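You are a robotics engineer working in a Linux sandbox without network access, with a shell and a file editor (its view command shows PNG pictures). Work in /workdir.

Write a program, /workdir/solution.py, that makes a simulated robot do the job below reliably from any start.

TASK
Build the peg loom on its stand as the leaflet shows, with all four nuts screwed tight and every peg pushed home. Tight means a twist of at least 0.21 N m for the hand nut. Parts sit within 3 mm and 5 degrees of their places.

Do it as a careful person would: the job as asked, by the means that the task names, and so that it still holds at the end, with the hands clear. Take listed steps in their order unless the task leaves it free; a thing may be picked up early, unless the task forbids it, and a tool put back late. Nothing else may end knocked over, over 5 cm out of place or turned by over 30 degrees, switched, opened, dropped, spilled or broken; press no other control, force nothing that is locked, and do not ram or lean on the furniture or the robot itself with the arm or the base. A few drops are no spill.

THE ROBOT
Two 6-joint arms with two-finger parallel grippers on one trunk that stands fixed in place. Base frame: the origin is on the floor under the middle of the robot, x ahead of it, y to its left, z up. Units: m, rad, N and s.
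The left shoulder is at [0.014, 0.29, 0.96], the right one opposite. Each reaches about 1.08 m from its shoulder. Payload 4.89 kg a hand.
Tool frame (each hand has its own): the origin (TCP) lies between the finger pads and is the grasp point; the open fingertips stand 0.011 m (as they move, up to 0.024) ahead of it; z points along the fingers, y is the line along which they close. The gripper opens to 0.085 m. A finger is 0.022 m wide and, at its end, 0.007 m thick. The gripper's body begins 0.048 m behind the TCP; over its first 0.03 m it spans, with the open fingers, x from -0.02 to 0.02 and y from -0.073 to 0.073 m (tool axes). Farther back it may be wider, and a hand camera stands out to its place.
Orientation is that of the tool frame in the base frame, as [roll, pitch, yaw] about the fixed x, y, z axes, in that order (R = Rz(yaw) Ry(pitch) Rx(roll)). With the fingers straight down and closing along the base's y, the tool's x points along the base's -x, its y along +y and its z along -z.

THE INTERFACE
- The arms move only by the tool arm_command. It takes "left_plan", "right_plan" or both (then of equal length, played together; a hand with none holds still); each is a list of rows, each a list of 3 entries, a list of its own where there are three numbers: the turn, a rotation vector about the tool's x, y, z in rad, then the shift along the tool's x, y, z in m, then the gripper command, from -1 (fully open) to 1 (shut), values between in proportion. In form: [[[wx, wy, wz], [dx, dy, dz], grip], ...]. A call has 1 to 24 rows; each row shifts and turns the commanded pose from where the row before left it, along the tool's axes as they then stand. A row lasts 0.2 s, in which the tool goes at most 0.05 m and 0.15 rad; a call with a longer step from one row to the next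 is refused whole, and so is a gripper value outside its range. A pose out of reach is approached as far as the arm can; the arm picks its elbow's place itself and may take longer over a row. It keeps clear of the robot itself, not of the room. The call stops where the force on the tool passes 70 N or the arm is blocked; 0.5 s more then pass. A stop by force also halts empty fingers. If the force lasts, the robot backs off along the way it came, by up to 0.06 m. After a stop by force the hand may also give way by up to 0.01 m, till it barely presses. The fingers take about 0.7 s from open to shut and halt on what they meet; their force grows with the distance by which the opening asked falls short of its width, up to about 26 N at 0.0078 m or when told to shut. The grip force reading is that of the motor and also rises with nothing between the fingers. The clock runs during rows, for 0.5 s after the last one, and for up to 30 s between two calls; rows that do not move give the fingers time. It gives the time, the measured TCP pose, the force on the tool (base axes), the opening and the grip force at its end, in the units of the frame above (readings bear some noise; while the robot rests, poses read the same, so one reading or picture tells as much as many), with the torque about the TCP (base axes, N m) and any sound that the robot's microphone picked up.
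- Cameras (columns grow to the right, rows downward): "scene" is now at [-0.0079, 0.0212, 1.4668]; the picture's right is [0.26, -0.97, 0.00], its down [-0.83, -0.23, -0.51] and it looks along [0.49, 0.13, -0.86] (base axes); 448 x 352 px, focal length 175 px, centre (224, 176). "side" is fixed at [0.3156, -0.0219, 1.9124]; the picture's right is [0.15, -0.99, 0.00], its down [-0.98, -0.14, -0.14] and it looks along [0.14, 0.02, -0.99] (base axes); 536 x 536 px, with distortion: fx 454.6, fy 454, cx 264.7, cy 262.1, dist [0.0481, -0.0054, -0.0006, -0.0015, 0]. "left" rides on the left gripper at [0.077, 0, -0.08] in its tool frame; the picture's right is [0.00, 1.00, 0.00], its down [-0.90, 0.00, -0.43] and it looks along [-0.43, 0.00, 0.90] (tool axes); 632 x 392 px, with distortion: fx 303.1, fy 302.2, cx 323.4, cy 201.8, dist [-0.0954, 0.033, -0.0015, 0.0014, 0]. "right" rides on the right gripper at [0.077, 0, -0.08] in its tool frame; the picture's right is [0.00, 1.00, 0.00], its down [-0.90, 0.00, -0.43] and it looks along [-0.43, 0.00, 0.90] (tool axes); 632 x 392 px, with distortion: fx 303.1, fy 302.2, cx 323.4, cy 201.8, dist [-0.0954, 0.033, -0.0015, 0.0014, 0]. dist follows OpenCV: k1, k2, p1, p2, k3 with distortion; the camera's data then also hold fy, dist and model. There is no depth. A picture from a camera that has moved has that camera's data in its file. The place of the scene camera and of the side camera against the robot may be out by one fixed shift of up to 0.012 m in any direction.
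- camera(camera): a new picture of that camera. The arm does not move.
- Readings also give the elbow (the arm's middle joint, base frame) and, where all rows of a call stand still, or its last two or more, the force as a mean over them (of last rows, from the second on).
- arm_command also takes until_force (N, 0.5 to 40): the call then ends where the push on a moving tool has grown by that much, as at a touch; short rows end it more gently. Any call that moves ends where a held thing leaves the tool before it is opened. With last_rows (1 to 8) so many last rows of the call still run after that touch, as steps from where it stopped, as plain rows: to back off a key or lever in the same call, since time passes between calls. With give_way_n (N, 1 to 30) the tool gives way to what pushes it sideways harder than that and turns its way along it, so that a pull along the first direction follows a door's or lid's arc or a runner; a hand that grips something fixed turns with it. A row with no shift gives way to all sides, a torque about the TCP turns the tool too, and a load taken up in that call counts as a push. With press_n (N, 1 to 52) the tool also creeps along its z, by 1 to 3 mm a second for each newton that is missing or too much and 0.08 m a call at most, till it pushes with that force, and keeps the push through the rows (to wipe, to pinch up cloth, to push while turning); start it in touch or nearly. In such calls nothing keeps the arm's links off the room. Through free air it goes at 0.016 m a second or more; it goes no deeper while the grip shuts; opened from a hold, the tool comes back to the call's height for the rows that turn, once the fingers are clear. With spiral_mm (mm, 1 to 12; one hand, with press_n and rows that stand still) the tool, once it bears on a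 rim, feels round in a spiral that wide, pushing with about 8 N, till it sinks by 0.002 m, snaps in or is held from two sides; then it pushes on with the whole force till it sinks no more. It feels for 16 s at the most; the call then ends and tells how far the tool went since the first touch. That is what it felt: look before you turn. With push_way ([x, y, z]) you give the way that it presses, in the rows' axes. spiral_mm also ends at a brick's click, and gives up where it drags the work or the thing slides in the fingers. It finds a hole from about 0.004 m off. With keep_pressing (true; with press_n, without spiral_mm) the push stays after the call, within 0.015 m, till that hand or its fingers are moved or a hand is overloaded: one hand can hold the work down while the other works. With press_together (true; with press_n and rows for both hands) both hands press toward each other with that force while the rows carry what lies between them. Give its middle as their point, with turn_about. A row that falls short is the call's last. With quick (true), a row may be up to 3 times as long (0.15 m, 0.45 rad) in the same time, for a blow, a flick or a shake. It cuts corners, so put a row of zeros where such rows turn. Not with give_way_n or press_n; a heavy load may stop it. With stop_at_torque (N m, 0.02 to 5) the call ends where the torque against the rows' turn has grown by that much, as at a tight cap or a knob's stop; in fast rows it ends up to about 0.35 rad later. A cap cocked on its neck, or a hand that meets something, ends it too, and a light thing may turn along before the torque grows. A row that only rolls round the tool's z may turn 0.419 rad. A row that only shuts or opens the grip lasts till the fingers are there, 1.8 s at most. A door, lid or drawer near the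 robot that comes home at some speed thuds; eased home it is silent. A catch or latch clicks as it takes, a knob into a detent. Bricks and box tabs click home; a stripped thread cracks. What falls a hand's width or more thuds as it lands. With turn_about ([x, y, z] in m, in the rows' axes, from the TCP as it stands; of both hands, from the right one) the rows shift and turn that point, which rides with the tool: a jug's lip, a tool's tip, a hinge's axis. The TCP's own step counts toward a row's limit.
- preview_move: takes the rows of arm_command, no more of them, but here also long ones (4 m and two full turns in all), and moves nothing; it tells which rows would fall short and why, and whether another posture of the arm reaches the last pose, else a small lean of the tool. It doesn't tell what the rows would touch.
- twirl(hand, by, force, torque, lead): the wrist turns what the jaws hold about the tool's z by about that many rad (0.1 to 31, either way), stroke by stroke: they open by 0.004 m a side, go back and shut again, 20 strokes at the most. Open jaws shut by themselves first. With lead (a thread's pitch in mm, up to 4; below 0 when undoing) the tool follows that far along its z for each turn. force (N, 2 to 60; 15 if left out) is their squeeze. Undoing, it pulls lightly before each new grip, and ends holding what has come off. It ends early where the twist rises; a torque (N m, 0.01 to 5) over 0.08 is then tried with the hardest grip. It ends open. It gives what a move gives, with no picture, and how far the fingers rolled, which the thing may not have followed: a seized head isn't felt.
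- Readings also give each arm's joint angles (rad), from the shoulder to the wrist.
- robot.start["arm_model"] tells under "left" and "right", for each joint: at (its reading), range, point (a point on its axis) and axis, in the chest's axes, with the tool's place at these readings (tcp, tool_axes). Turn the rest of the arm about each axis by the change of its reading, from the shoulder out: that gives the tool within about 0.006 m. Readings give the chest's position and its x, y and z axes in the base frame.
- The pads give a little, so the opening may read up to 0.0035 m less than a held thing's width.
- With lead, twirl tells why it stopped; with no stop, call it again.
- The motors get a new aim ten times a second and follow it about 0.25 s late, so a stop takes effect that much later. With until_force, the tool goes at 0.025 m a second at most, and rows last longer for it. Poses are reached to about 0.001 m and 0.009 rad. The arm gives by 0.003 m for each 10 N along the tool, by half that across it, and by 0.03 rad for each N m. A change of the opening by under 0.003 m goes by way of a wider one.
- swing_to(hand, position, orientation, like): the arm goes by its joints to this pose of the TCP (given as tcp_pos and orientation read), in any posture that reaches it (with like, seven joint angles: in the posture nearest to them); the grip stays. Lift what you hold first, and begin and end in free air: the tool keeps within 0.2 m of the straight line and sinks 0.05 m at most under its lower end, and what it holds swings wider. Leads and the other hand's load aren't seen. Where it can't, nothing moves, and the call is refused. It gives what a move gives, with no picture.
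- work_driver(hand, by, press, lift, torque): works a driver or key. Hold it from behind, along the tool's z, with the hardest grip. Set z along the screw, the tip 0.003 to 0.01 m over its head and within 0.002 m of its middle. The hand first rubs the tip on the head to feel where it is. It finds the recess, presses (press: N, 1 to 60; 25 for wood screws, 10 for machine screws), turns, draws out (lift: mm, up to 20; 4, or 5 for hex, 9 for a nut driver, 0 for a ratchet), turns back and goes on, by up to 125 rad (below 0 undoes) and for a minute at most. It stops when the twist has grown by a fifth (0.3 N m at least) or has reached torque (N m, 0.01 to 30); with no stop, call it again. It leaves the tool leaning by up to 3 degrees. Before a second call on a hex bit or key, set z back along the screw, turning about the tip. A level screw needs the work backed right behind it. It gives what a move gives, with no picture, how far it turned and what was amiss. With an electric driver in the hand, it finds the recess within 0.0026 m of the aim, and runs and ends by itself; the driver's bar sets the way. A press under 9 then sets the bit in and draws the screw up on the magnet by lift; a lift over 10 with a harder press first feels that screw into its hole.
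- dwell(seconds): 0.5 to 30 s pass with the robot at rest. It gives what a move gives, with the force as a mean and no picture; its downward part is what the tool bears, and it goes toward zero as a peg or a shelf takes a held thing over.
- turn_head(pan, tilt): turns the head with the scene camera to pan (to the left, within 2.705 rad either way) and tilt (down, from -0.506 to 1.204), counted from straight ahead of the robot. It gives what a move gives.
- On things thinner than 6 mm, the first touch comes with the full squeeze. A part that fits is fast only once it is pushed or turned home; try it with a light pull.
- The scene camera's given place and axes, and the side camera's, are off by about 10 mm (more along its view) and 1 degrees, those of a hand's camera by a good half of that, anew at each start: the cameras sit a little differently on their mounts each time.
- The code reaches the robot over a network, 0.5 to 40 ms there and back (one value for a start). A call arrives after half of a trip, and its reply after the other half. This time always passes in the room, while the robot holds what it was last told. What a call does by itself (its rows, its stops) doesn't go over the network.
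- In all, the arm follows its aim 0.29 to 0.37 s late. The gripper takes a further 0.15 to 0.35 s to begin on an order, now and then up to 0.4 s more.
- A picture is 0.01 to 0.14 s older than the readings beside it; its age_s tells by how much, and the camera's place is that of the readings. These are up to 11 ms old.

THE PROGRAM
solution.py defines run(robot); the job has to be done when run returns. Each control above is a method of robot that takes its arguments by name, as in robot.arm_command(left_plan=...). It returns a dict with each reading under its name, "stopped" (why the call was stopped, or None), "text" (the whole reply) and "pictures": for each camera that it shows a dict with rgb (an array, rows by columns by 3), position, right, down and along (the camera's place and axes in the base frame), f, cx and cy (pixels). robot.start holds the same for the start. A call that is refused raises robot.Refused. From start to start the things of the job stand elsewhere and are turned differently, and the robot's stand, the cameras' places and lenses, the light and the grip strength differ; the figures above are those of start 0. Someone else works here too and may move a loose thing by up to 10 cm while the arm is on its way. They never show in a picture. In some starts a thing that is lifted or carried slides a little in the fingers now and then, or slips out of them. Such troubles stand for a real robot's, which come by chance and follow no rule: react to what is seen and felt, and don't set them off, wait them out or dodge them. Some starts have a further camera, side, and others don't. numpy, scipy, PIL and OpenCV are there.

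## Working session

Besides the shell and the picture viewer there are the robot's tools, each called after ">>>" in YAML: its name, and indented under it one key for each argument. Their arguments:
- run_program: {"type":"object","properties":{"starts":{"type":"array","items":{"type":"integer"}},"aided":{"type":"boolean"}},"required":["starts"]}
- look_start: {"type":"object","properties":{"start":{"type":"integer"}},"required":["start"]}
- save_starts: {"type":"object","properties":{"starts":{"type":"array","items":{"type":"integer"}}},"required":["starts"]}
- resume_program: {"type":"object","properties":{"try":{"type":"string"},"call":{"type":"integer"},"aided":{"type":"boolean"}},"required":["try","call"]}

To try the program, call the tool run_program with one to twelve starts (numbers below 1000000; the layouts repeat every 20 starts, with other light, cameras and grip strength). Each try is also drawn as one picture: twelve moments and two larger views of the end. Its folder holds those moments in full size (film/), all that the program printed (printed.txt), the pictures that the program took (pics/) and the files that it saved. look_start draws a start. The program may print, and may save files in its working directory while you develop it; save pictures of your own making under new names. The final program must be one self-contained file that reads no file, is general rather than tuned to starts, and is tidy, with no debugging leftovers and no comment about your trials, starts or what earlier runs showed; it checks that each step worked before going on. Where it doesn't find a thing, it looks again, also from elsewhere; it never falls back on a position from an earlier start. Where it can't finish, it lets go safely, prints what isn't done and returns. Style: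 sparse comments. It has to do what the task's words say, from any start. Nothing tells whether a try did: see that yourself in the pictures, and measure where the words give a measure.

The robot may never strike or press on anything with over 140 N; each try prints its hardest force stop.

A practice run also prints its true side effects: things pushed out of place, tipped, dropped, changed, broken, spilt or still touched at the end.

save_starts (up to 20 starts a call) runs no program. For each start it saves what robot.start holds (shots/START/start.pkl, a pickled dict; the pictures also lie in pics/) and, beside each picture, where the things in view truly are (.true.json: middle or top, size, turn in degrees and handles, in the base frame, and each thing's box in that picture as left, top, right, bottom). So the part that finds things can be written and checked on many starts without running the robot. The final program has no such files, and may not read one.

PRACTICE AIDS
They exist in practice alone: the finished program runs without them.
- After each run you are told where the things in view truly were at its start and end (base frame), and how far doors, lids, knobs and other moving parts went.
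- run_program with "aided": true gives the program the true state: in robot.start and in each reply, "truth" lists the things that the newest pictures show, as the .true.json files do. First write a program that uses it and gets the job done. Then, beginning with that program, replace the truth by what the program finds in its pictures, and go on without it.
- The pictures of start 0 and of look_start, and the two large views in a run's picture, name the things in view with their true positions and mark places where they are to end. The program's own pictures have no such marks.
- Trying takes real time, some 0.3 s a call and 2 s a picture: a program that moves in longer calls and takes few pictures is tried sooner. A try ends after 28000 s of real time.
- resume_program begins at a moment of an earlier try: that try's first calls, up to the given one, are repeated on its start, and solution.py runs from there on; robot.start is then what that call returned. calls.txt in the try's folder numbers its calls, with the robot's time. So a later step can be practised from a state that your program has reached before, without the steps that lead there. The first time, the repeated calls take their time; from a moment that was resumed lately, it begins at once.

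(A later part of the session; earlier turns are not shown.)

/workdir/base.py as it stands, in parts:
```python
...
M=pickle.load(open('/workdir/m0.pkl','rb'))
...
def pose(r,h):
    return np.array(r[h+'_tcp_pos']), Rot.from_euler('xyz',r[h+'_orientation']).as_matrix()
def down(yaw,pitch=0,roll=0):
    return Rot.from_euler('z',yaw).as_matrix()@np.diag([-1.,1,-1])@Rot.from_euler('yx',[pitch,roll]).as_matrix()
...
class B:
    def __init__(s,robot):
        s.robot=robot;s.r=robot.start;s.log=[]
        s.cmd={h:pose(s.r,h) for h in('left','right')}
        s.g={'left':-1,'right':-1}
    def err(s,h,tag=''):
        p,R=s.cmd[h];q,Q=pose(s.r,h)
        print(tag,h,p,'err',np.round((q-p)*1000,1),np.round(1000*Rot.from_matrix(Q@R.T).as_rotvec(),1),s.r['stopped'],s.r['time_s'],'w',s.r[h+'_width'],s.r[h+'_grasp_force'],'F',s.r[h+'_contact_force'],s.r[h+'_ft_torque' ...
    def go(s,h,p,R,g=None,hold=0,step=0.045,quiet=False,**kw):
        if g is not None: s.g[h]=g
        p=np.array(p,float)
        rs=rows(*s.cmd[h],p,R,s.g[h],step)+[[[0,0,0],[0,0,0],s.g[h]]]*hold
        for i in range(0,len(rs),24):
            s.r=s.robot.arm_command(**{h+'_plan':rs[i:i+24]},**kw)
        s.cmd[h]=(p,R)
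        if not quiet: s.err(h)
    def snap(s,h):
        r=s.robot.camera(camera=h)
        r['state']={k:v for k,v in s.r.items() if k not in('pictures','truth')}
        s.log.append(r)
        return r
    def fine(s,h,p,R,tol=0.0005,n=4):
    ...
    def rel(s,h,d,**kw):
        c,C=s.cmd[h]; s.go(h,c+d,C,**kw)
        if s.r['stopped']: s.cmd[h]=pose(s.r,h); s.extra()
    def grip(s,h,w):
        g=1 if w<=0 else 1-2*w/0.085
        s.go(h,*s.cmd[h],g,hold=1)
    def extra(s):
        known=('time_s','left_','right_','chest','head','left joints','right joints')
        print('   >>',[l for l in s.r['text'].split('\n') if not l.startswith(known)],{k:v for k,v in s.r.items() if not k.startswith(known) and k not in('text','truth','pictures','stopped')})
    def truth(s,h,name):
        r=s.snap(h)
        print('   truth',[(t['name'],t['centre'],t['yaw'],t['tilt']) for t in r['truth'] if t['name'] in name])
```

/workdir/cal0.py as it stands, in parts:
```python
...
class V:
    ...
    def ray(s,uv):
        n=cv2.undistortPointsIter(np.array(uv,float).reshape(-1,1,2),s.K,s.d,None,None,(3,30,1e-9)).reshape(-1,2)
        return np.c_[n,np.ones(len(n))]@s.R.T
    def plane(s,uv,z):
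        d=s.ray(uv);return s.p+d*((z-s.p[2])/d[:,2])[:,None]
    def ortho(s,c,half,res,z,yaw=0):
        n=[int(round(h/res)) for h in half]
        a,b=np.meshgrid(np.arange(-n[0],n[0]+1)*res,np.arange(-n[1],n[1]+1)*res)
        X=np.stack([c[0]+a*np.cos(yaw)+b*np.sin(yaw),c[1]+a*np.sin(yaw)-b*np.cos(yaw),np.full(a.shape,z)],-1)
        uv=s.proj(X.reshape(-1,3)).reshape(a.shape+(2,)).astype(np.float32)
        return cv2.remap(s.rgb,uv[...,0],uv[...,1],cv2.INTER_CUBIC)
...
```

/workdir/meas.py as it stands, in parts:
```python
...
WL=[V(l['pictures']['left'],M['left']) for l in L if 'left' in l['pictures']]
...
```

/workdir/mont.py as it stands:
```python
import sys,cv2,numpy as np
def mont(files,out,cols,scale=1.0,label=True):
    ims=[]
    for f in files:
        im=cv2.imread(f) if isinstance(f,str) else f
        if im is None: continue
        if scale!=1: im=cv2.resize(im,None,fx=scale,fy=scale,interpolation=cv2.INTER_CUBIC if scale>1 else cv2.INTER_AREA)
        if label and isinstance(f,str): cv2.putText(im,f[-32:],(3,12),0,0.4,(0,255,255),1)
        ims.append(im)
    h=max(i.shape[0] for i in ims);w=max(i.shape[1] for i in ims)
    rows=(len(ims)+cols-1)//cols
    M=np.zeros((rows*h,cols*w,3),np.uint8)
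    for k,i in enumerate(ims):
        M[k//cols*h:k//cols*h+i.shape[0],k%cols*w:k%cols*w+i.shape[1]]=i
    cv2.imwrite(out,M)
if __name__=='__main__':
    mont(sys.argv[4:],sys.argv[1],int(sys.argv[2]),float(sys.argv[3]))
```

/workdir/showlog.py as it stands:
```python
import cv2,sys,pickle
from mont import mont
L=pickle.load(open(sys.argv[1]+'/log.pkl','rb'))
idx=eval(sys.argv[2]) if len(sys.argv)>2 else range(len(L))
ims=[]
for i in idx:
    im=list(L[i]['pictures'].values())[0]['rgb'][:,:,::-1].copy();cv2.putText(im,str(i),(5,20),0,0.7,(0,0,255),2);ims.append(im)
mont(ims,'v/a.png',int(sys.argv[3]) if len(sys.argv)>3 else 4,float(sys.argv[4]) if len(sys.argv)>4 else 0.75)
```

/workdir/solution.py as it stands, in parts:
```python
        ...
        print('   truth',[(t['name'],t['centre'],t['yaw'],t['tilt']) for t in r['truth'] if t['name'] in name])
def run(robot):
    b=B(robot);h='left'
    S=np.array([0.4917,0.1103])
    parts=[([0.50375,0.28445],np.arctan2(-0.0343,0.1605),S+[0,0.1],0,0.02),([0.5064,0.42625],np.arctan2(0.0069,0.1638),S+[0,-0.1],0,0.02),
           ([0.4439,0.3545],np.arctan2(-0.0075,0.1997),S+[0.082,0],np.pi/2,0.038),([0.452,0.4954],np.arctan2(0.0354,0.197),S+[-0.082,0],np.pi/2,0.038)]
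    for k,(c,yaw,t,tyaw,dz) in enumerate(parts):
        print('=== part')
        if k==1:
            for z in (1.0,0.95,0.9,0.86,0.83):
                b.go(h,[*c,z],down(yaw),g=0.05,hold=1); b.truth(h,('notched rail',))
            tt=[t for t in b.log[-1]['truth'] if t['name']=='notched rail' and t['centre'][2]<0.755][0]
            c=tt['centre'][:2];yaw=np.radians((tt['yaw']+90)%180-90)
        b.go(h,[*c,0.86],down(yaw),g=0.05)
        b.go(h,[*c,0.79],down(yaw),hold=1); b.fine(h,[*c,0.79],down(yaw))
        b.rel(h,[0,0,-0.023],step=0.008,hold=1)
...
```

View /workdir/v/a.png

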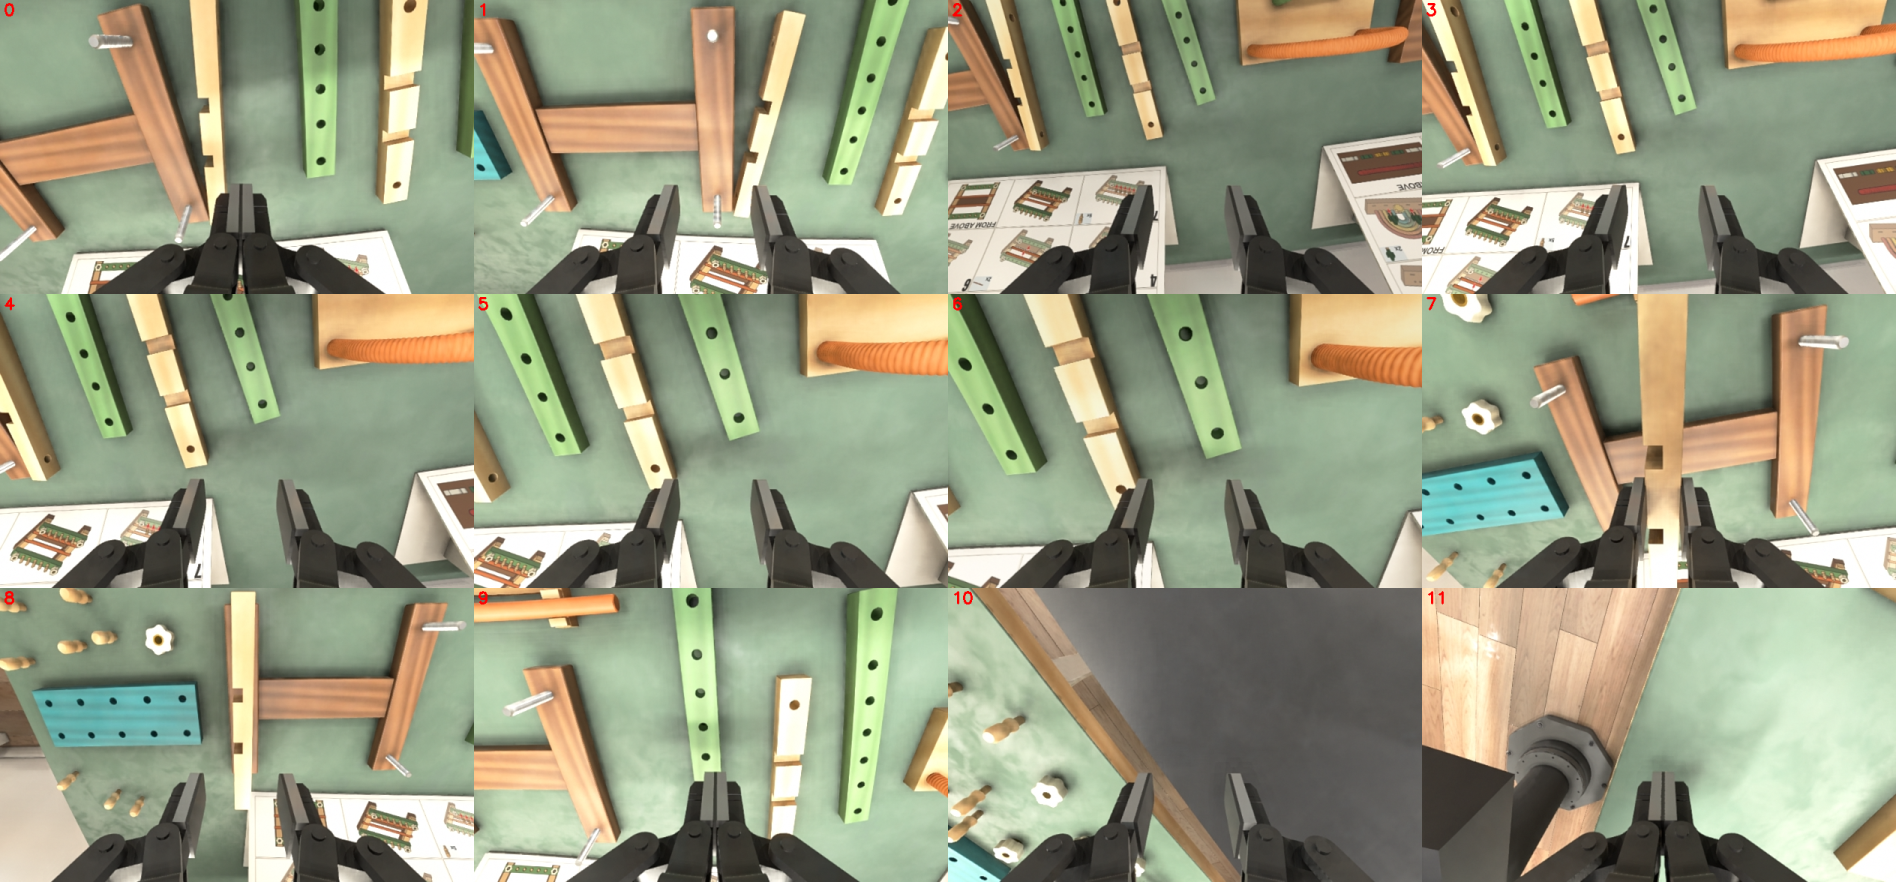

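```bash
cd /workdir; python3 - <<'E'
s=open('base.py').read()
s=s.replace("""            s.r=s.robot.arm_command(**{h+'_plan':rs[i:i+24]},**kw)
        s.cmd[h]=(p,R)
        if not quiet: s.err(h)""","""            s.r=s.robot.arm_command(**{h+'_plan':rs[i:i+24]},**kw)
            if s.r['stopped']: break
        s.cmd[h]=(p,R)
        if not quiet: s.err(h)
        if s.r['stopped'] or np.linalg.norm(pose(s.r,h)[0]-p)>0.008 or 'press_n' in kw:
            s.cmd[h]=pose(s.r,h); s.extra()
            if not kw: raise RuntimeError('stop')""")
s=s.replace("        if s.r['stopped']: s.cmd[h]=pose(s.r,h); s.extra()\n","")
s=s.replace("s.r['stopped'],s.r['time_s']","bool(s.r['stopped']),s.r['time_s']")
s=s.replace(",{k:v for k,v in s.r.items() if not k.startswith(known) and k not in('text','truth','pictures','stopped')})",")")
s=s.replace("s.g={'left':-1,'right':-1}","s.g={h:(1 if s.r[h+'_grasp_force']>5 else max(-1,1-2*s.r[h+'_width']/0.085)) for h in('left','right')}")
s+='''
def run(robot):
    b=B(robot)
    try: main(b,robot)
    except RuntimeError as e: print('ABORT',e)
    pickle.dump(b.log,open('log.pkl','wb'))
'''
open('base.py','w').write(s)
E
cat base.py > solution.py; cat >> solution.py <<'E'
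def main(b,robot):
    h='left'
    S=np.array([0.4917,0.1103])
    parts=[('notched rail',[0.50375,0.28445],S+[0,0.1],0,0.02),('notched rail',[0.5064,0.42625],S+[0,-0.1],0,0.02),
           ('peg bar',[0.4439,0.3545],S+[0.082,0],np.pi/2,0.038),('peg bar',[0.452,0.4954],S+[-0.082,0],np.pi/2,0.038)]
    for k,(name,c,t,tyaw,dz) in enumerate(parts):
      for attempt in range(3):
        print('=== part')
        yaw=0
        for z in (0.88,0.83,0.80):
            b.go(h,[*c,z],down(yaw),g=0.05,hold=1); b.truth(h,(name,))
            tt=min([t for t in b.log[-1]['truth'] if t['name']==name and t['centre'][2]<0.755],key=lambda t:np.hypot(*(np.array(t['centre'][:2])-c)))
            if tt['tilt']>5: raise RuntimeError('tilted')
            c=tt['centre'][:2];yaw=np.radians((tt['yaw']+90)%180-90)
        b.go(h,[*c,0.79],down(yaw),hold=1); b.fine(h,[*c,0.79],down(yaw))
        b.rel(h,[0,0,-0.023],step=0.008,hold=1)
        b.grip(h,0)
        z=pose(b.r,h)[0][2]
        dx=c[0]*np.cos(yaw)+c[1]*np.sin(yaw)-pose(b.r,h)[0][:2]@[np.cos(yaw),np.sin(yaw)]
        tc=t-dx*np.array([np.cos(tyaw),np.sin(tyaw)])
        b.rel(h,[0,0,0.08],step=0.015,hold=1)
        if b.r[h+'_width']<0.01: print('DROP'); b.go(h,*b.cmd[h],g=0,until_force=30); continue
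        b.go(h,[*tc,0.85],down(tyaw)); b.snap(h)
        zt=z+0.065+0.003
        b.go(h,[*tc,zt],down(tyaw),step=0.015,hold=1); b.fine(h,[*tc,zt],down(tyaw))
        b.rel(h,[0,0,z+dz-0.003-pose(b.r,h)[0][2]],step=0.004,until_force=8)
        print('height',pose(b.r,h)[0][2]-z)
        if pose(b.r,h)[0][2]-z>dz+0.004: raise RuntimeError('stuck')
        b.grip(h,0.04)
        b.rel(h,[0,0,0.10],step=0.025); b.truth(h,('loom stand','notched rail','peg bar'))
        break
    b.go(h,[0.44,0.11,0.95],down(0),g=-1,hold=2); b.snap(h)
    b.go(h,[0.46,0.46,1.05],down(0))
    h='right'
    b.go(h,[0.35,-0.08,0.92],down(0),hold=2); b.snap(h)
    c=[0.3285,-0.0432]
    b.go(h,[*c,0.86],down(0),g=0.0,hold=2); b.snap(h)
E
```

```text
(no output)
```

>>> run_program:
  starts: [0]
  aided: true

```text
start 0: the program ran to its end; ended at 118 s after 97 calls; force stops 0; side effects: none; picture: runs/007_start0/film.png
truly, at the start (base frame, m): loom stand middle [0.492, 0.11, 0.773], turned -90.0 degrees; notched rail middle [0.504, 0.284, 0.749], turned 168.0 degrees; peg bar middle [0.444, 0.354, 0.749], turned -2.0 degrees; lease rod middle [0.301, 0.163, 0.758], turned -89.0 degrees; warp peg middle [0.302, -0.248, 0.76], turned -75.0 degrees; warp peg middle [0.655, -0.158, 0.76], turned -60.0 degrees; warp peg middle [0.378, -0.239, 0.76], turned -24.0 degrees; warp peg middle [0.275, -0.198, 0.76], turned -45.0 degrees; warp peg middle [0.421, -0.181, 0.76], turned 166.0 degrees; notched rail middle [0.507, 0.426, 0.749], turned 2.0 degrees; peg bar middle [0.452, 0.495, 0.749], turned 10.0 degrees; lease rod middle [0.345, 0.164, 0.758], turned -89.0 degrees; warp peg middle [0.641, -0.195, 0.76], turned 171.0 degrees; warp peg middle [0.606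, -0.256, 0.76], turned -65.0 degrees; warp peg middle [0.436, -0.255, 0.76], turned -75.0 degrees; warp peg middle [0.373, -0.16, 0.76], turned 7.0 degrees
truly, at the end (base frame, m): loom stand middle [0.492, 0.11, 0.773], turned -90.0 degrees; notched rail middle [0.492, 0.209, 0.769], turned -180.0 degrees; peg bar middle [0.574, 0.111, 0.787], turned 90.0 degrees; lease rod middle [0.301, 0.163, 0.758], turned -89.0 degrees; warp peg middle [0.302, -0.248, 0.76], turned -75.0 degrees; warp peg middle [0.655, -0.158, 0.76], turned -60.0 degrees; warp peg middle [0.378, -0.239, 0.76], turned -24.0 degrees; warp peg middle [0.275, -0.198, 0.76], turned -45.0 degrees; warp peg middle [0.421, -0.181, 0.76], turned 166.0 degrees; notched rail middle [0.492, 0.01, 0.769], turned 0.0 degrees; peg bar middle [0.41, 0.11, 0.787], turned 90.0 degrees; lease rod middle [0.345, 0.164, 0.758], turned -89.0 degrees; warp peg middle [0.641, -0.195, 0.76], turned 171.0 degrees; warp peg middle [0.606, -0.256, 0.76], turned -65.0 degrees; warp peg middle [0.436, -0.255, 0.76], turned -75.0 degrees; warp peg middle [0.373, -0.16, 0.76], turned 7.0 degrees
r', [0.452, 0.495, 0.749], 10.0, 0)]
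 left [0.452 0.495 0.83 ] err [-0.8 -2.1  1.2] [3.5 0.6 0.1] False 81.9 w 0.04 0.0 F [0.3, 0.2, 0.4] [0.02, -0.04, 0.01]
   truth [('peg bar', [0.574, 0.111, 0.787], 90.0, 0), ('peg bar', [0.452, 0.495, 0.749], 10.0, 0)]
 left [0.452 0.495 0.8  ] err [-0.9  0.2  1.7] [3.5 0.6 0.1] False 83.0 w 0.04 0.1 F [0.0, 0.6, 1.0] [0.02, 0.0, -0.03]
   truth [('peg bar', [0.574, 0.111, 0.787], 90.0, 0), ('peg bar', [0.452, 0.495, 0.749], 10.0, 0)]
 left [0.452 0.495 0.79 ] err [-1.7 -0.8  1.3] [3.5 0.6 0.1] False 84.1 w 0.04 0.0 F [-0.7, -0.1, -0.1] [0.0, 0.0, 0.03]
   fine 3 [-0.1 -0.6  0.9] [-3.5 -0.6 -0.1]
 left [0.453  0.4948 0.7662] err [-1.   0.8  0.3] [3.5 0.6 0.1] False 89.9 w 0.04 0.1 F [-0.7, 0.3, -0.6] [-0.02, -0.02, 0.0]
 left [0.453  0.4948 0.7662] err [-1.   0.7  0.4] [3.5 0.6 0.1] False 91.3 w 0.0281 25.9 F [0.1, -0.7, -0.3] [-0.02, 0.15, 0.02]
 left [0.453  0.4948 0.8462] err [-0.4  0.3  0.9] [3.2 2.6 0.1] False 93.4 w 0.0281 25.6 F [0.4, 0.2, 0.1] [0.02, -0.03, 0.02]
 left [0.4097 0.1104 0.85  ] err [ 1.8 -3.4 -0.3] [1.  1.6 2.8] False 96.1 w 0.0281 25.8 F [-0.1, -1.3, -1.3] [0.01, -0.02, 0.02]
 left [0.4097 0.1104 0.8346] err [ 0.3 -1.   0.5] [1.  3.6 2.8] False 97.4 w 0.0281 25.7 F [-0.3, 0.6, -1.3] [0.02, 0.01, -0.04]
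   fine 3 [ 0.  -0.3 -0.1] [-1.  -3.6 -2.8]
 left [0.4104 0.1101 0.8021] err [-0.3  0.1  2.3] [1.  3.6 2.8] False 104.1 w 0.0281 25.8 F [-2.3, 0.3, 6.6] [0.18, 0.1, 0.16]
height 0.037800000000000056
 left [0.4104 0.1101 0.8021] err [-0.3 -0.   2.3] [1.  3.6 2.8] False 106.0 w 0.0402 0.1 F [-0.4, -0.2, -0.2] [0.01, 0.02, -0.01]
 left [0.4104 0.1101 0.9021] err [-0.4  0.9 -1.1] [-0.   1.6  2.8] False 107.5 w 0.0402 0.0 F [-0.1, -1.0, -0.4] [0.01, 0.02, -0.03]
   truth [('loom stand', [0.492, 0.11, 0.773], -90.0, 0), ('notched rail', [0.492, 0.209, 0.769], -180.0, 0), ('peg bar', [0.574, 0.111, 0.787], 90.0, 0), ('notched rail', [0.492, 0.01, 0.769], 0.0, 0), ('peg bar', [0.41, 0.11, 0.787], 90.0, 0)]
 left [0.44 0.11 0.95] err [0.3 0.9 0.9] [-1.6 -2.   5.6] False 111.0 w 0.0853 0.0 F [0.0, -0.4, -0.7] [0.01, -0.02, 0.03]
 left [0.46 0.46 1.05] err [0.  0.5 3.6] [-0.6 -2.   3.6] False 113.5 w 0.0853 0.0 F [0.5, -0.6, -0.6] [0.01, 0.02, -0.02]
 right [ 0.35 -0.08  0.92] err [-2.8 -3.   3.6] [0.4 0.  0.6] False 116.8 w 0.085 0.1 F [-0.5, 0.4, -0.2] [0.01, -0.01, 0.02]
 right [ 0.3285 -0.0432  0.86  ] err [ 0.   0.3 -0.2] [-3.6  2.  -0.6] False 118.3 w 0.0433 0.1 F [-0.5, -0.3, 0.4] [0.01, 0.01, -0.01]
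```

```bash
cd /workdir; cat >> base.py <<'E'
def nutpose(b,h,c,z=0.758):
    v=V(b.snap(h)['pictures'][h],M[h])
    res=0.0002
    for it in range(2):
        im=v.ortho(c,[0.022,0.022],res,z).astype(float)
        m=im.min(2); t=0.5*(np.percentile(m,95)+np.percentile(m,30))
        from scipy import ndimage as ndi
        lab,n=ndi.label(ndi.binary_fill_holes(m>0.85*np.percentile(m,90)))
        k=np.argmax(np.bincount(lab.ravel())[1:])+1
        yy,xx=np.nonzero(lab==k);X=(xx-110)*res;Y=-(yy-110)*res
        c=np.array(c[:2])+[X.mean(),Y.mean()]
    zc=(X-X.mean())+1j*(Y-Y.mean())
    ph=np.angle((zc**6/np.abs(zc+1e-9)**4).sum())/6
    print('nut',c,np.degrees(ph),len(X)*res*res)
    return c,ph
E
cat base.py > solution.py; cat >> solution.py <<'E'
def main(b,robot):
    h='right'
    c,ph=nutpose(b,h,[0.3285,-0.0432])
    yaw=ph
    b.go(h,[*c,0.79],down(yaw),hold=1); b.fine(h,[*c,0.79],down(yaw)); b.snap(h)
    b.rel(h,[0,0,-0.023],step=0.008,hold=1)
    b.grip(h,0); b.snap(h)
    z=pose(b.r,h)[0][2]; off=c-pose(b.r,h)[0][:2]; print('off',off)
    b.rel(h,[0,0,0.09],step=0.015,hold=1); b.snap(h)
    t=np.array([0.4917-0.082,0.0103])-off@[np.cos(yaw),np.sin(yaw)]*np.array([1,0])
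    b.go(h,[*t,0.85],down(0)); b.snap(h)
    zt=z+0.065+0.003
    b.go(h,[*t,zt],down(0),step=0.015,hold=1); b.fine(h,[*t,zt],down(0)); b.snap(h)
    b.rel(h,[0,0,-0.012],step=0.001,until_force=4); b.snap(h)
    print('height',pose(b.r,h)[0][2]-z)
    for i in range(5):
        b.r=robot.twirl(hand=h,by=6.28,lead=1.25,torque=0.3); b.err(h); b.extra(); b.cmd[h]=pose(b.r,h); b.truth(h,('loom stand',))
E
```

```text
(no output)
```

>>> resume_program:
  try: "007_start0"
  call: 97
  aided: true

```text
start 0: the program ran to its end; ended at 290 s after 29 calls; force stops 0; side effects: none; picture: runs/008_start0/film.png
truly, at the start (base frame, m): loom stand middle [0.492, 0.11, 0.773], turned -90.0 degrees; notched rail middle [0.504, 0.284, 0.749], turned 168.0 degrees; peg bar middle [0.444, 0.354, 0.749], turned -2.0 degrees; lease rod middle [0.301, 0.163, 0.758], turned -89.0 degrees; warp peg middle [0.302, -0.248, 0.76], turned -75.0 degrees; warp peg middle [0.655, -0.158, 0.76], turned -60.0 degrees; warp peg middle [0.378, -0.239, 0.76], turned -24.0 degrees; warp peg middle [0.275, -0.198, 0.76], turned -45.0 degrees; warp peg middle [0.421, -0.181, 0.76], turned 166.0 degrees; notched rail middle [0.507, 0.426, 0.749], turned 2.0 degrees; peg bar middle [0.452, 0.495, 0.749], turned 10.0 degrees; lease rod middle [0.345, 0.164, 0.758], turned -89.0 degrees; warp peg middle [0.641, -0.195, 0.76], turned 171.0 degrees; warp peg middle [0.606, -0.256, 0.76], turned -65.0 degrees; warp peg middle [0.436, -0.255, 0.76], turned -75.0 degrees; warp peg middle [0.373, -0.16, 0.76], turned 7.0 degrees
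truly, at the end (base frame, m): loom stand middle [0.49, 0.11, 0.773], turned -90.0 degrees; notched rail middle [0.49, 0.21, 0.769], turned 180.0 degrees; peg bar middle [0.572, 0.111, 0.787], turned 90.0 degrees; lease rod middle [0.301, 0.163, 0.758], turned -89.0 degrees; warp peg middle [0.302, -0.248, 0.76], turned -75.0 degrees; warp peg middle [0.655, -0.158, 0.76], turned -60.0 degrees; warp peg middle [0.378, -0.239, 0.76], turned -24.0 degrees; warp peg middle [0.275, -0.198, 0.76], turned -45.0 degrees; warp peg middle [0.421, -0.181, 0.76], turned 166.0 degrees; notched rail middle [0.489, 0.01, 0.769], turned 0.0 degrees; peg bar middle [0.408, 0.111, 0.787], turned 90.0 degrees; lease rod middle [0.345, 0.164, 0.758], turned -89.0 degrees; warp peg middle [0.641, -0.195, 0.76], turned 171.0 degrees; warp peg middle [0.606, -0.256, 0.76], turned -65.0 degrees; warp peg middle [0.436, -0.255, 0.76], turned -75.0 degrees; warp peg middle [0.373, -0.16, 0.76], turned 7.0 degrees
nut [ 0.3283 -0.0433] -10.40603409209866 0.0006529200000000001
 right [ 0.3283 -0.0433  0.79  ] err [-0.  -1.   0.9] [ 5.5 -1.   0. ] False 119.2 w 0.0432 0.1 F [-1.0, -0.5, 0.0] [-0.01, -0.02, 0.02]
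   fine 1 [ 0.3 -0.1  0. ] [-5.5  1.  -0. ]
 right [ 0.3283 -0.0425  0.7663] err [-1.4  0.2 -0.6] [ 7.7 -1.4  0. ] False 121.8 w 0.0432 0.1 F [0.4, -1.0, 0.1] [0.02, -0.04, -0.01]
 right [ 0.3283 -0.0425  0.7663] err [-1.4  0.2 -0.5] [ 7.7 -1.4  0. ] False 123.2 w 0.032 26.1 F [0.8, -0.7, 0.1] [-0.04, -0.01, 0.02]
off [ 0.0014 -0.001 ]
 right [ 0.3283 -0.0425  0.8563] err [-0.3 -1.1  0.6] [ 7.7 -1.4  0. ] False 125.3 w 0.032 25.7 F [-0.1, 0.3, 0.0] [0.01, 0.0, 0.0]
 right [0.4081 0.0103 0.85  ] err [0.2 0.1 1.1] [ 1.6 -5.  -0.6] False 126.7 w 0.032 25.7 F [0.5, 0.3, 0.6] [0.04, -0.02, 0.02]
 right [0.4081 0.0103 0.8338] err [0.8 0.2 0.4] [ 1.6 -5.  -1.6] False 128.0 w 0.032 25.6 F [0.4, 0.2, -0.1] [-0.02, 0.03, -0.01]
   fine 3 [-0.5  0.6  0.7] [-0.6 -3.   2.6]
 right [0.4083 0.0101 0.8216] err [ 0.1 -0.1  7.5] [ 1.9 -1.  -3.9] True 134.7 w 0.032 25.8 F [-0.8, -0.4, -0.5] [-0.01, -0.01, -0.01]
   >> ["stopped in row 9 (right hand): the force on the tool changed by as much as was asked; the commanded pose now lies on the row's line, as far along as the tool got"]
height 0.06329999999999991
 right [0.4084 0.01   0.8291] err [ 1.9  0.  -1.2] [10.   2.  11.1] False 164.4 w 0.0481 0.0 F [0.7, 0.7, 0.3] [-0.03, -0.01, -0.03]
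   >> ['fingers rolled: 6.283', 'strokes: 4']
   truth [('loom stand', [0.492, 0.11, 0.773], -90.0, 0)]
 right [0.4103 0.01   0.8279] err [-2.5 -0.6  0.1] [10.  -2.9  7. ] False 195.5 w 0.0481 0.0 F [-0.9, 0.0, 0.4] [-0.03, 0.04, -0.02]
   >> ['fingers rolled: 6.283', 'strokes: 4']
   truth [('loom stand', [0.49, 0.11, 0.773], -90.0, 0)]
 right [0.4078 0.0094 0.828 ] err [-0.1  0.3 -0.2] [12.9  5.2  3.9] False 226.4 w 0.0481 0.0 F [-0.2, -0.8, -0.3] [0.0, -0.04, 0.01]
   >> ['fingers rolled: 6.283', 'strokes: 4']
   truth [('loom stand', [0.49, 0.11, 0.773], -90.0, 0)]
 right [0.4077 0.0097 0.8278] err [ 0.1 -0.4 -1.3] [15.1 -2.7 -0.1] False 257.7 w 0.0481 0.1 F [0.0, 0.6, -0.5] [0.0, 0.01, -0.01]
   >> ['fingers rolled: 6.283', 'strokes: 4']
   truth [('loom stand', [0.49, 0.11, 0.773], -90.0, 0)]
 right [0.4078 0.0093 0.8265] err [-0.1  0.4 -1. ] [12.9  5.2 -1.1] False 289.6 w 0.0481 0.0 F [-0.2, 0.7, -0.7] [0.0, 0.02, -0.01]
   >> ['fingers rolled: 6.283', 'strokes: 4']
   truth [('loom stand', [0.49, 0.11, 0.773], -90.0, 0)]
```

```bash
cd /workdir; python3 showlog.py runs/008_start0 "range(0,12)"
```

```text
(no output)
```

View /workdir/v/a.png

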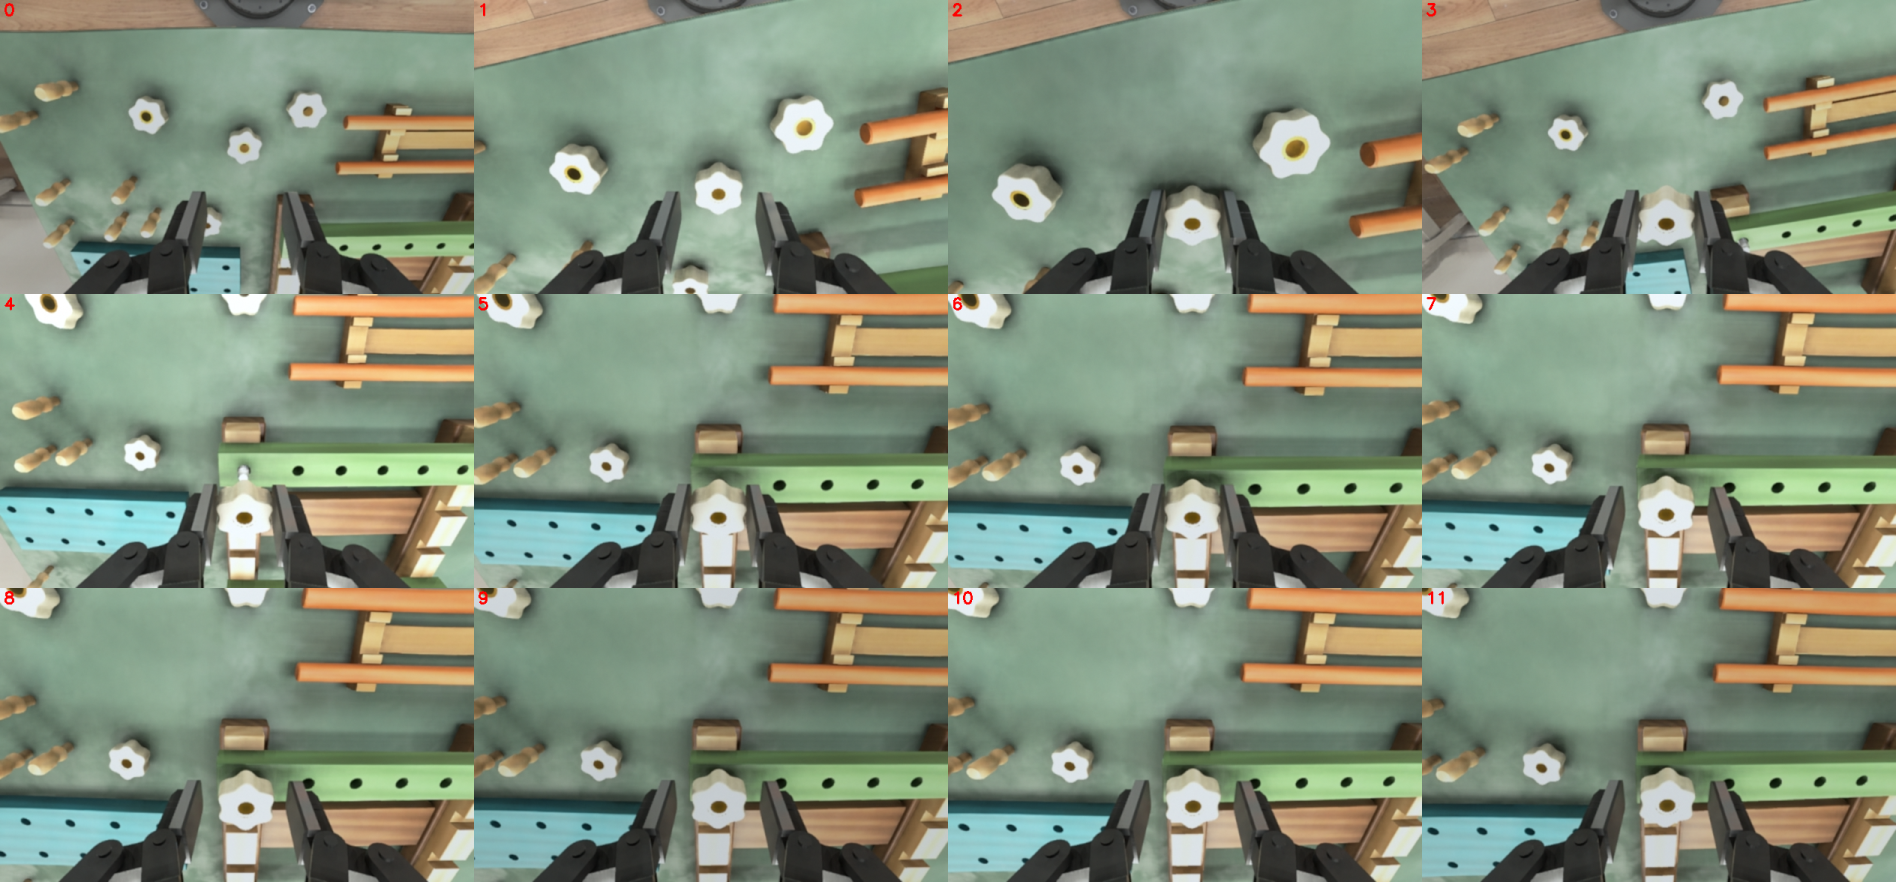

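```bash
cd /workdir; tail -3 runs/008_start0/calls.txt; cat base.py > solution.py; cat >> solution.py <<'E'
def main(b,robot):
    h='right'
    for i in range(3):
        t=time.time()
        b.r=robot.twirl(hand=h,by=12.56,lead=1.25,torque=0.3); b.err(h); b.extra(); b.cmd[h]=pose(b.r,h); b.truth(h,('loom stand',))
        print('real',time.time()-t)
        if b.r['fingers rolled']<12: break
    print(b.r['text'])
    b.rel(h,[0,0,0.05],hold=1);b.snap(h)
    b.rel(h,[-0.06,0,0.0],hold=1);b.snap(h)
E
```

```text
124 257.7 s camera
125 289.6 s twirl
126 289.6 s camera
```

>>> resume_program:
  try: "008_start0"
  call: 126
  aided: true

```text
start 0: the program ran to its end; ended at 331 s after 6 calls; force stops 0; side effects: none; picture: runs/009_start0/film.png
truly, at the start (base frame, m): loom stand middle [0.492, 0.11, 0.773], turned -90.0 degrees; notched rail middle [0.504, 0.284, 0.749], turned 168.0 degrees; peg bar middle [0.444, 0.354, 0.749], turned -2.0 degrees; lease rod middle [0.301, 0.163, 0.758], turned -89.0 degrees; warp peg middle [0.302, -0.248, 0.76], turned -75.0 degrees; warp peg middle [0.655, -0.158, 0.76], turned -60.0 degrees; warp peg middle [0.378, -0.239, 0.76], turned -24.0 degrees; warp peg middle [0.275, -0.198, 0.76], turned -45.0 degrees; warp peg middle [0.421, -0.181, 0.76], turned 166.0 degrees; notched rail middle [0.507, 0.426, 0.749], turned 2.0 degrees; peg bar middle [0.452, 0.495, 0.749], turned 10.0 degrees; lease rod middle [0.345, 0.164, 0.758], turned -89.0 degrees; warp peg middle [0.641, -0.195, 0.76], turned 171.0 degrees; warp peg middle [0.606, -0.256, 0.76], turned -65.0 degrees; warp peg middle [0.436, -0.255, 0.76], turned -75.0 degrees; warp peg middle [0.373, -0.16, 0.76], turned 7.0 degrees
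truly, at the end (base frame, m): loom stand middle [0.491, 0.109, 0.773], turned -90.0 degrees; notched rail middle [0.491, 0.208, 0.769], turned 180.0 degrees; peg bar middle [0.572, 0.11, 0.787], turned 90.0 degrees; lease rod middle [0.301, 0.163, 0.758], turned -89.0 degrees; warp peg middle [0.655, -0.158, 0.76], turned -60.0 degrees; warp peg middle [0.378, -0.239, 0.76], turned -24.0 degrees; warp peg middle [0.421, -0.181, 0.76], turned 166.0 degrees; notched rail middle [0.49, 0.008, 0.769], turned 0.0 degrees; peg bar middle [0.408, 0.11, 0.787], turned 90.0 degrees; lease rod middle [0.345, 0.164, 0.758], turned -89.0 degrees; warp peg middle [0.641, -0.195, 0.76], turned 171.0 degrees; warp peg middle [0.606, -0.256, 0.76], turned -65.0 degrees; warp peg middle [0.436, -0.255, 0.76], turned -75.0 degrees; warp peg middle [0.373, -0.16, 0.76], turned 7.0 degrees; warp peg middle [0.414, -0.14, 0.76], turned 28.0 degrees; hand nut middle [0.294, 0.009, 0.749], turned -90.0 degrees
 right [0.4085 0.009  0.8256] err [-0.5  0.1 -0.5] [ -1.8  -7.4 285.9] True 328.8 w 0.0483 0.1 F [-0.9, -0.5, -0.1] [0.01, 0.02, 0.0]
   >> ['fingers rolled: 6.493', 'strokes: 5', 'stopped: the twist at the wrist rose to the torque asked for']
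   truth [('loom stand', [0.491, 0.109, 0.773], -90.0, 0)]
real 46.2873215675354
time_s: 328.8
left_tcp_pos: [0.4608, 0.4605, 1.0569]
left_orientation: [3.14, 0.002, -3.14]
left_contact_force: [1.8, 0.0, 0.0]
left_mean force: [0.06, 0.02, 0.0]
left_ft_torque: [-0.01, -0.01, -0.02]
left_width: 0.0852
left_grasp_force: 0.0
left_joint angles: [-0.44, -0.251, 0.0, 2.009, 1.759, 1.571, -0.436]
left_elbow: [-0.0352, 0.3701, 1.3732]
right_tcp_pos: [0.408, 0.0091, 0.8251]
right_orientation: [3.12, 0.023, -2.828]
right_contact_force: [-0.9, -0.5, -0.1]
right_mean force: [0.1, 0.22, 0.15]
right_ft_torque: [0.01, 0.02, 0.0]
right_width: 0.0483
right_grasp_force: 0.1
right_joint angles: [0.639, 0.393, 0.0, 2.004, 2.424, 1.559, 0.325]
right_elbow: [0.1887, -0.3162, 1.3523]
chest position: [-0.0001, -0.0, 0.9601]
chest axes: [[1.0, 0.0, 0.0], [0.0, 1.0, 0.0], [0.0, 0.0, 1.0]]
head pan, tilt: [0.265, 1.038]
fingers rolled: 6.493
strokes: 5
stopped: the twist at the wrist rose to the torque asked for
 right [0.408  0.0091 0.8751] err [ 0.7 -0.5  0.9] [0. 0. 0.] False 330.1 w 0.0483 0.1 F [0.1, 0.5, -0.1] [0.0, 0.02, -0.02]
 right [0.348  0.0091 0.8751] err [ 2.3 -1.1  0.4] [0. 0. 0.] False 331.4 w 0.0483 0.0 F [0.0, 0.2, 0.3] [-0.01, 0.03, 0.0]
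```

```bash
cd /workdir; python3 - <<'E'
from meas import *
import json
print('bottom',WL[0].plane([[261,219],[535,236]],0.741))
print('other leaflet bottom',WL[10].plane([[535,1044-784],[508,1133-784]],0.741), WL[10].plane([[107,1026-784],[371,1044-784]],0.741))
def tri(obs):
    A=np.zeros((3,3));b=np.zeros(3)
    for v,uv in obs:
        d=v.ray([uv])[0];d/=np.linalg.norm(d);P=np.eye(3)-np.outer(d,d);A+=P;b+=P@v.p
    return np.linalg.solve(A,b)
for s in (5,15):
    d=pickle.load(open(f'shots/{s}/start.pkl','rb'))
    a,b=V(d['pictures']['side']),V(d['pictures']['scene'])
    cv2.imwrite(f'v/l{s}.png',np.hstack([cv2.resize(a.rgb,(804,804)),cv2.resize(b.rgb,(1023,804),interpolation=2)])[:,:,::-1])
    if s==5:
        for name,u,w in (('TL',(689-482,515-482),(660-448,387-352)),('TR',(858-482,579-482),(779-448,406-352)),('BL',(672-482,629-482),(654-448,455-352)),('BR',(808-482,681-482),(749-448,489-352))):
            print(name,tri([(a,np.array(u)/0.9),(b,w)]))
E
```

```text
bottom [[0.6427 0.0172 0.741 ]
 [0.6717 0.4411 0.741 ]]
other leaflet bottom [[0.6756 0.7091 0.741 ]
 [0.8959 0.7296 0.741 ]] [[0.6439 0.0147 0.741 ]
 [0.6721 0.4366 0.741 ]]
TL [0.7725 0.3332 1.0159]
TR [ 0.7764 -0.0843  1.0266]
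BL [0.54   0.2684 0.9135]
BR [ 0.6404 -0.0851  0.7585]
```

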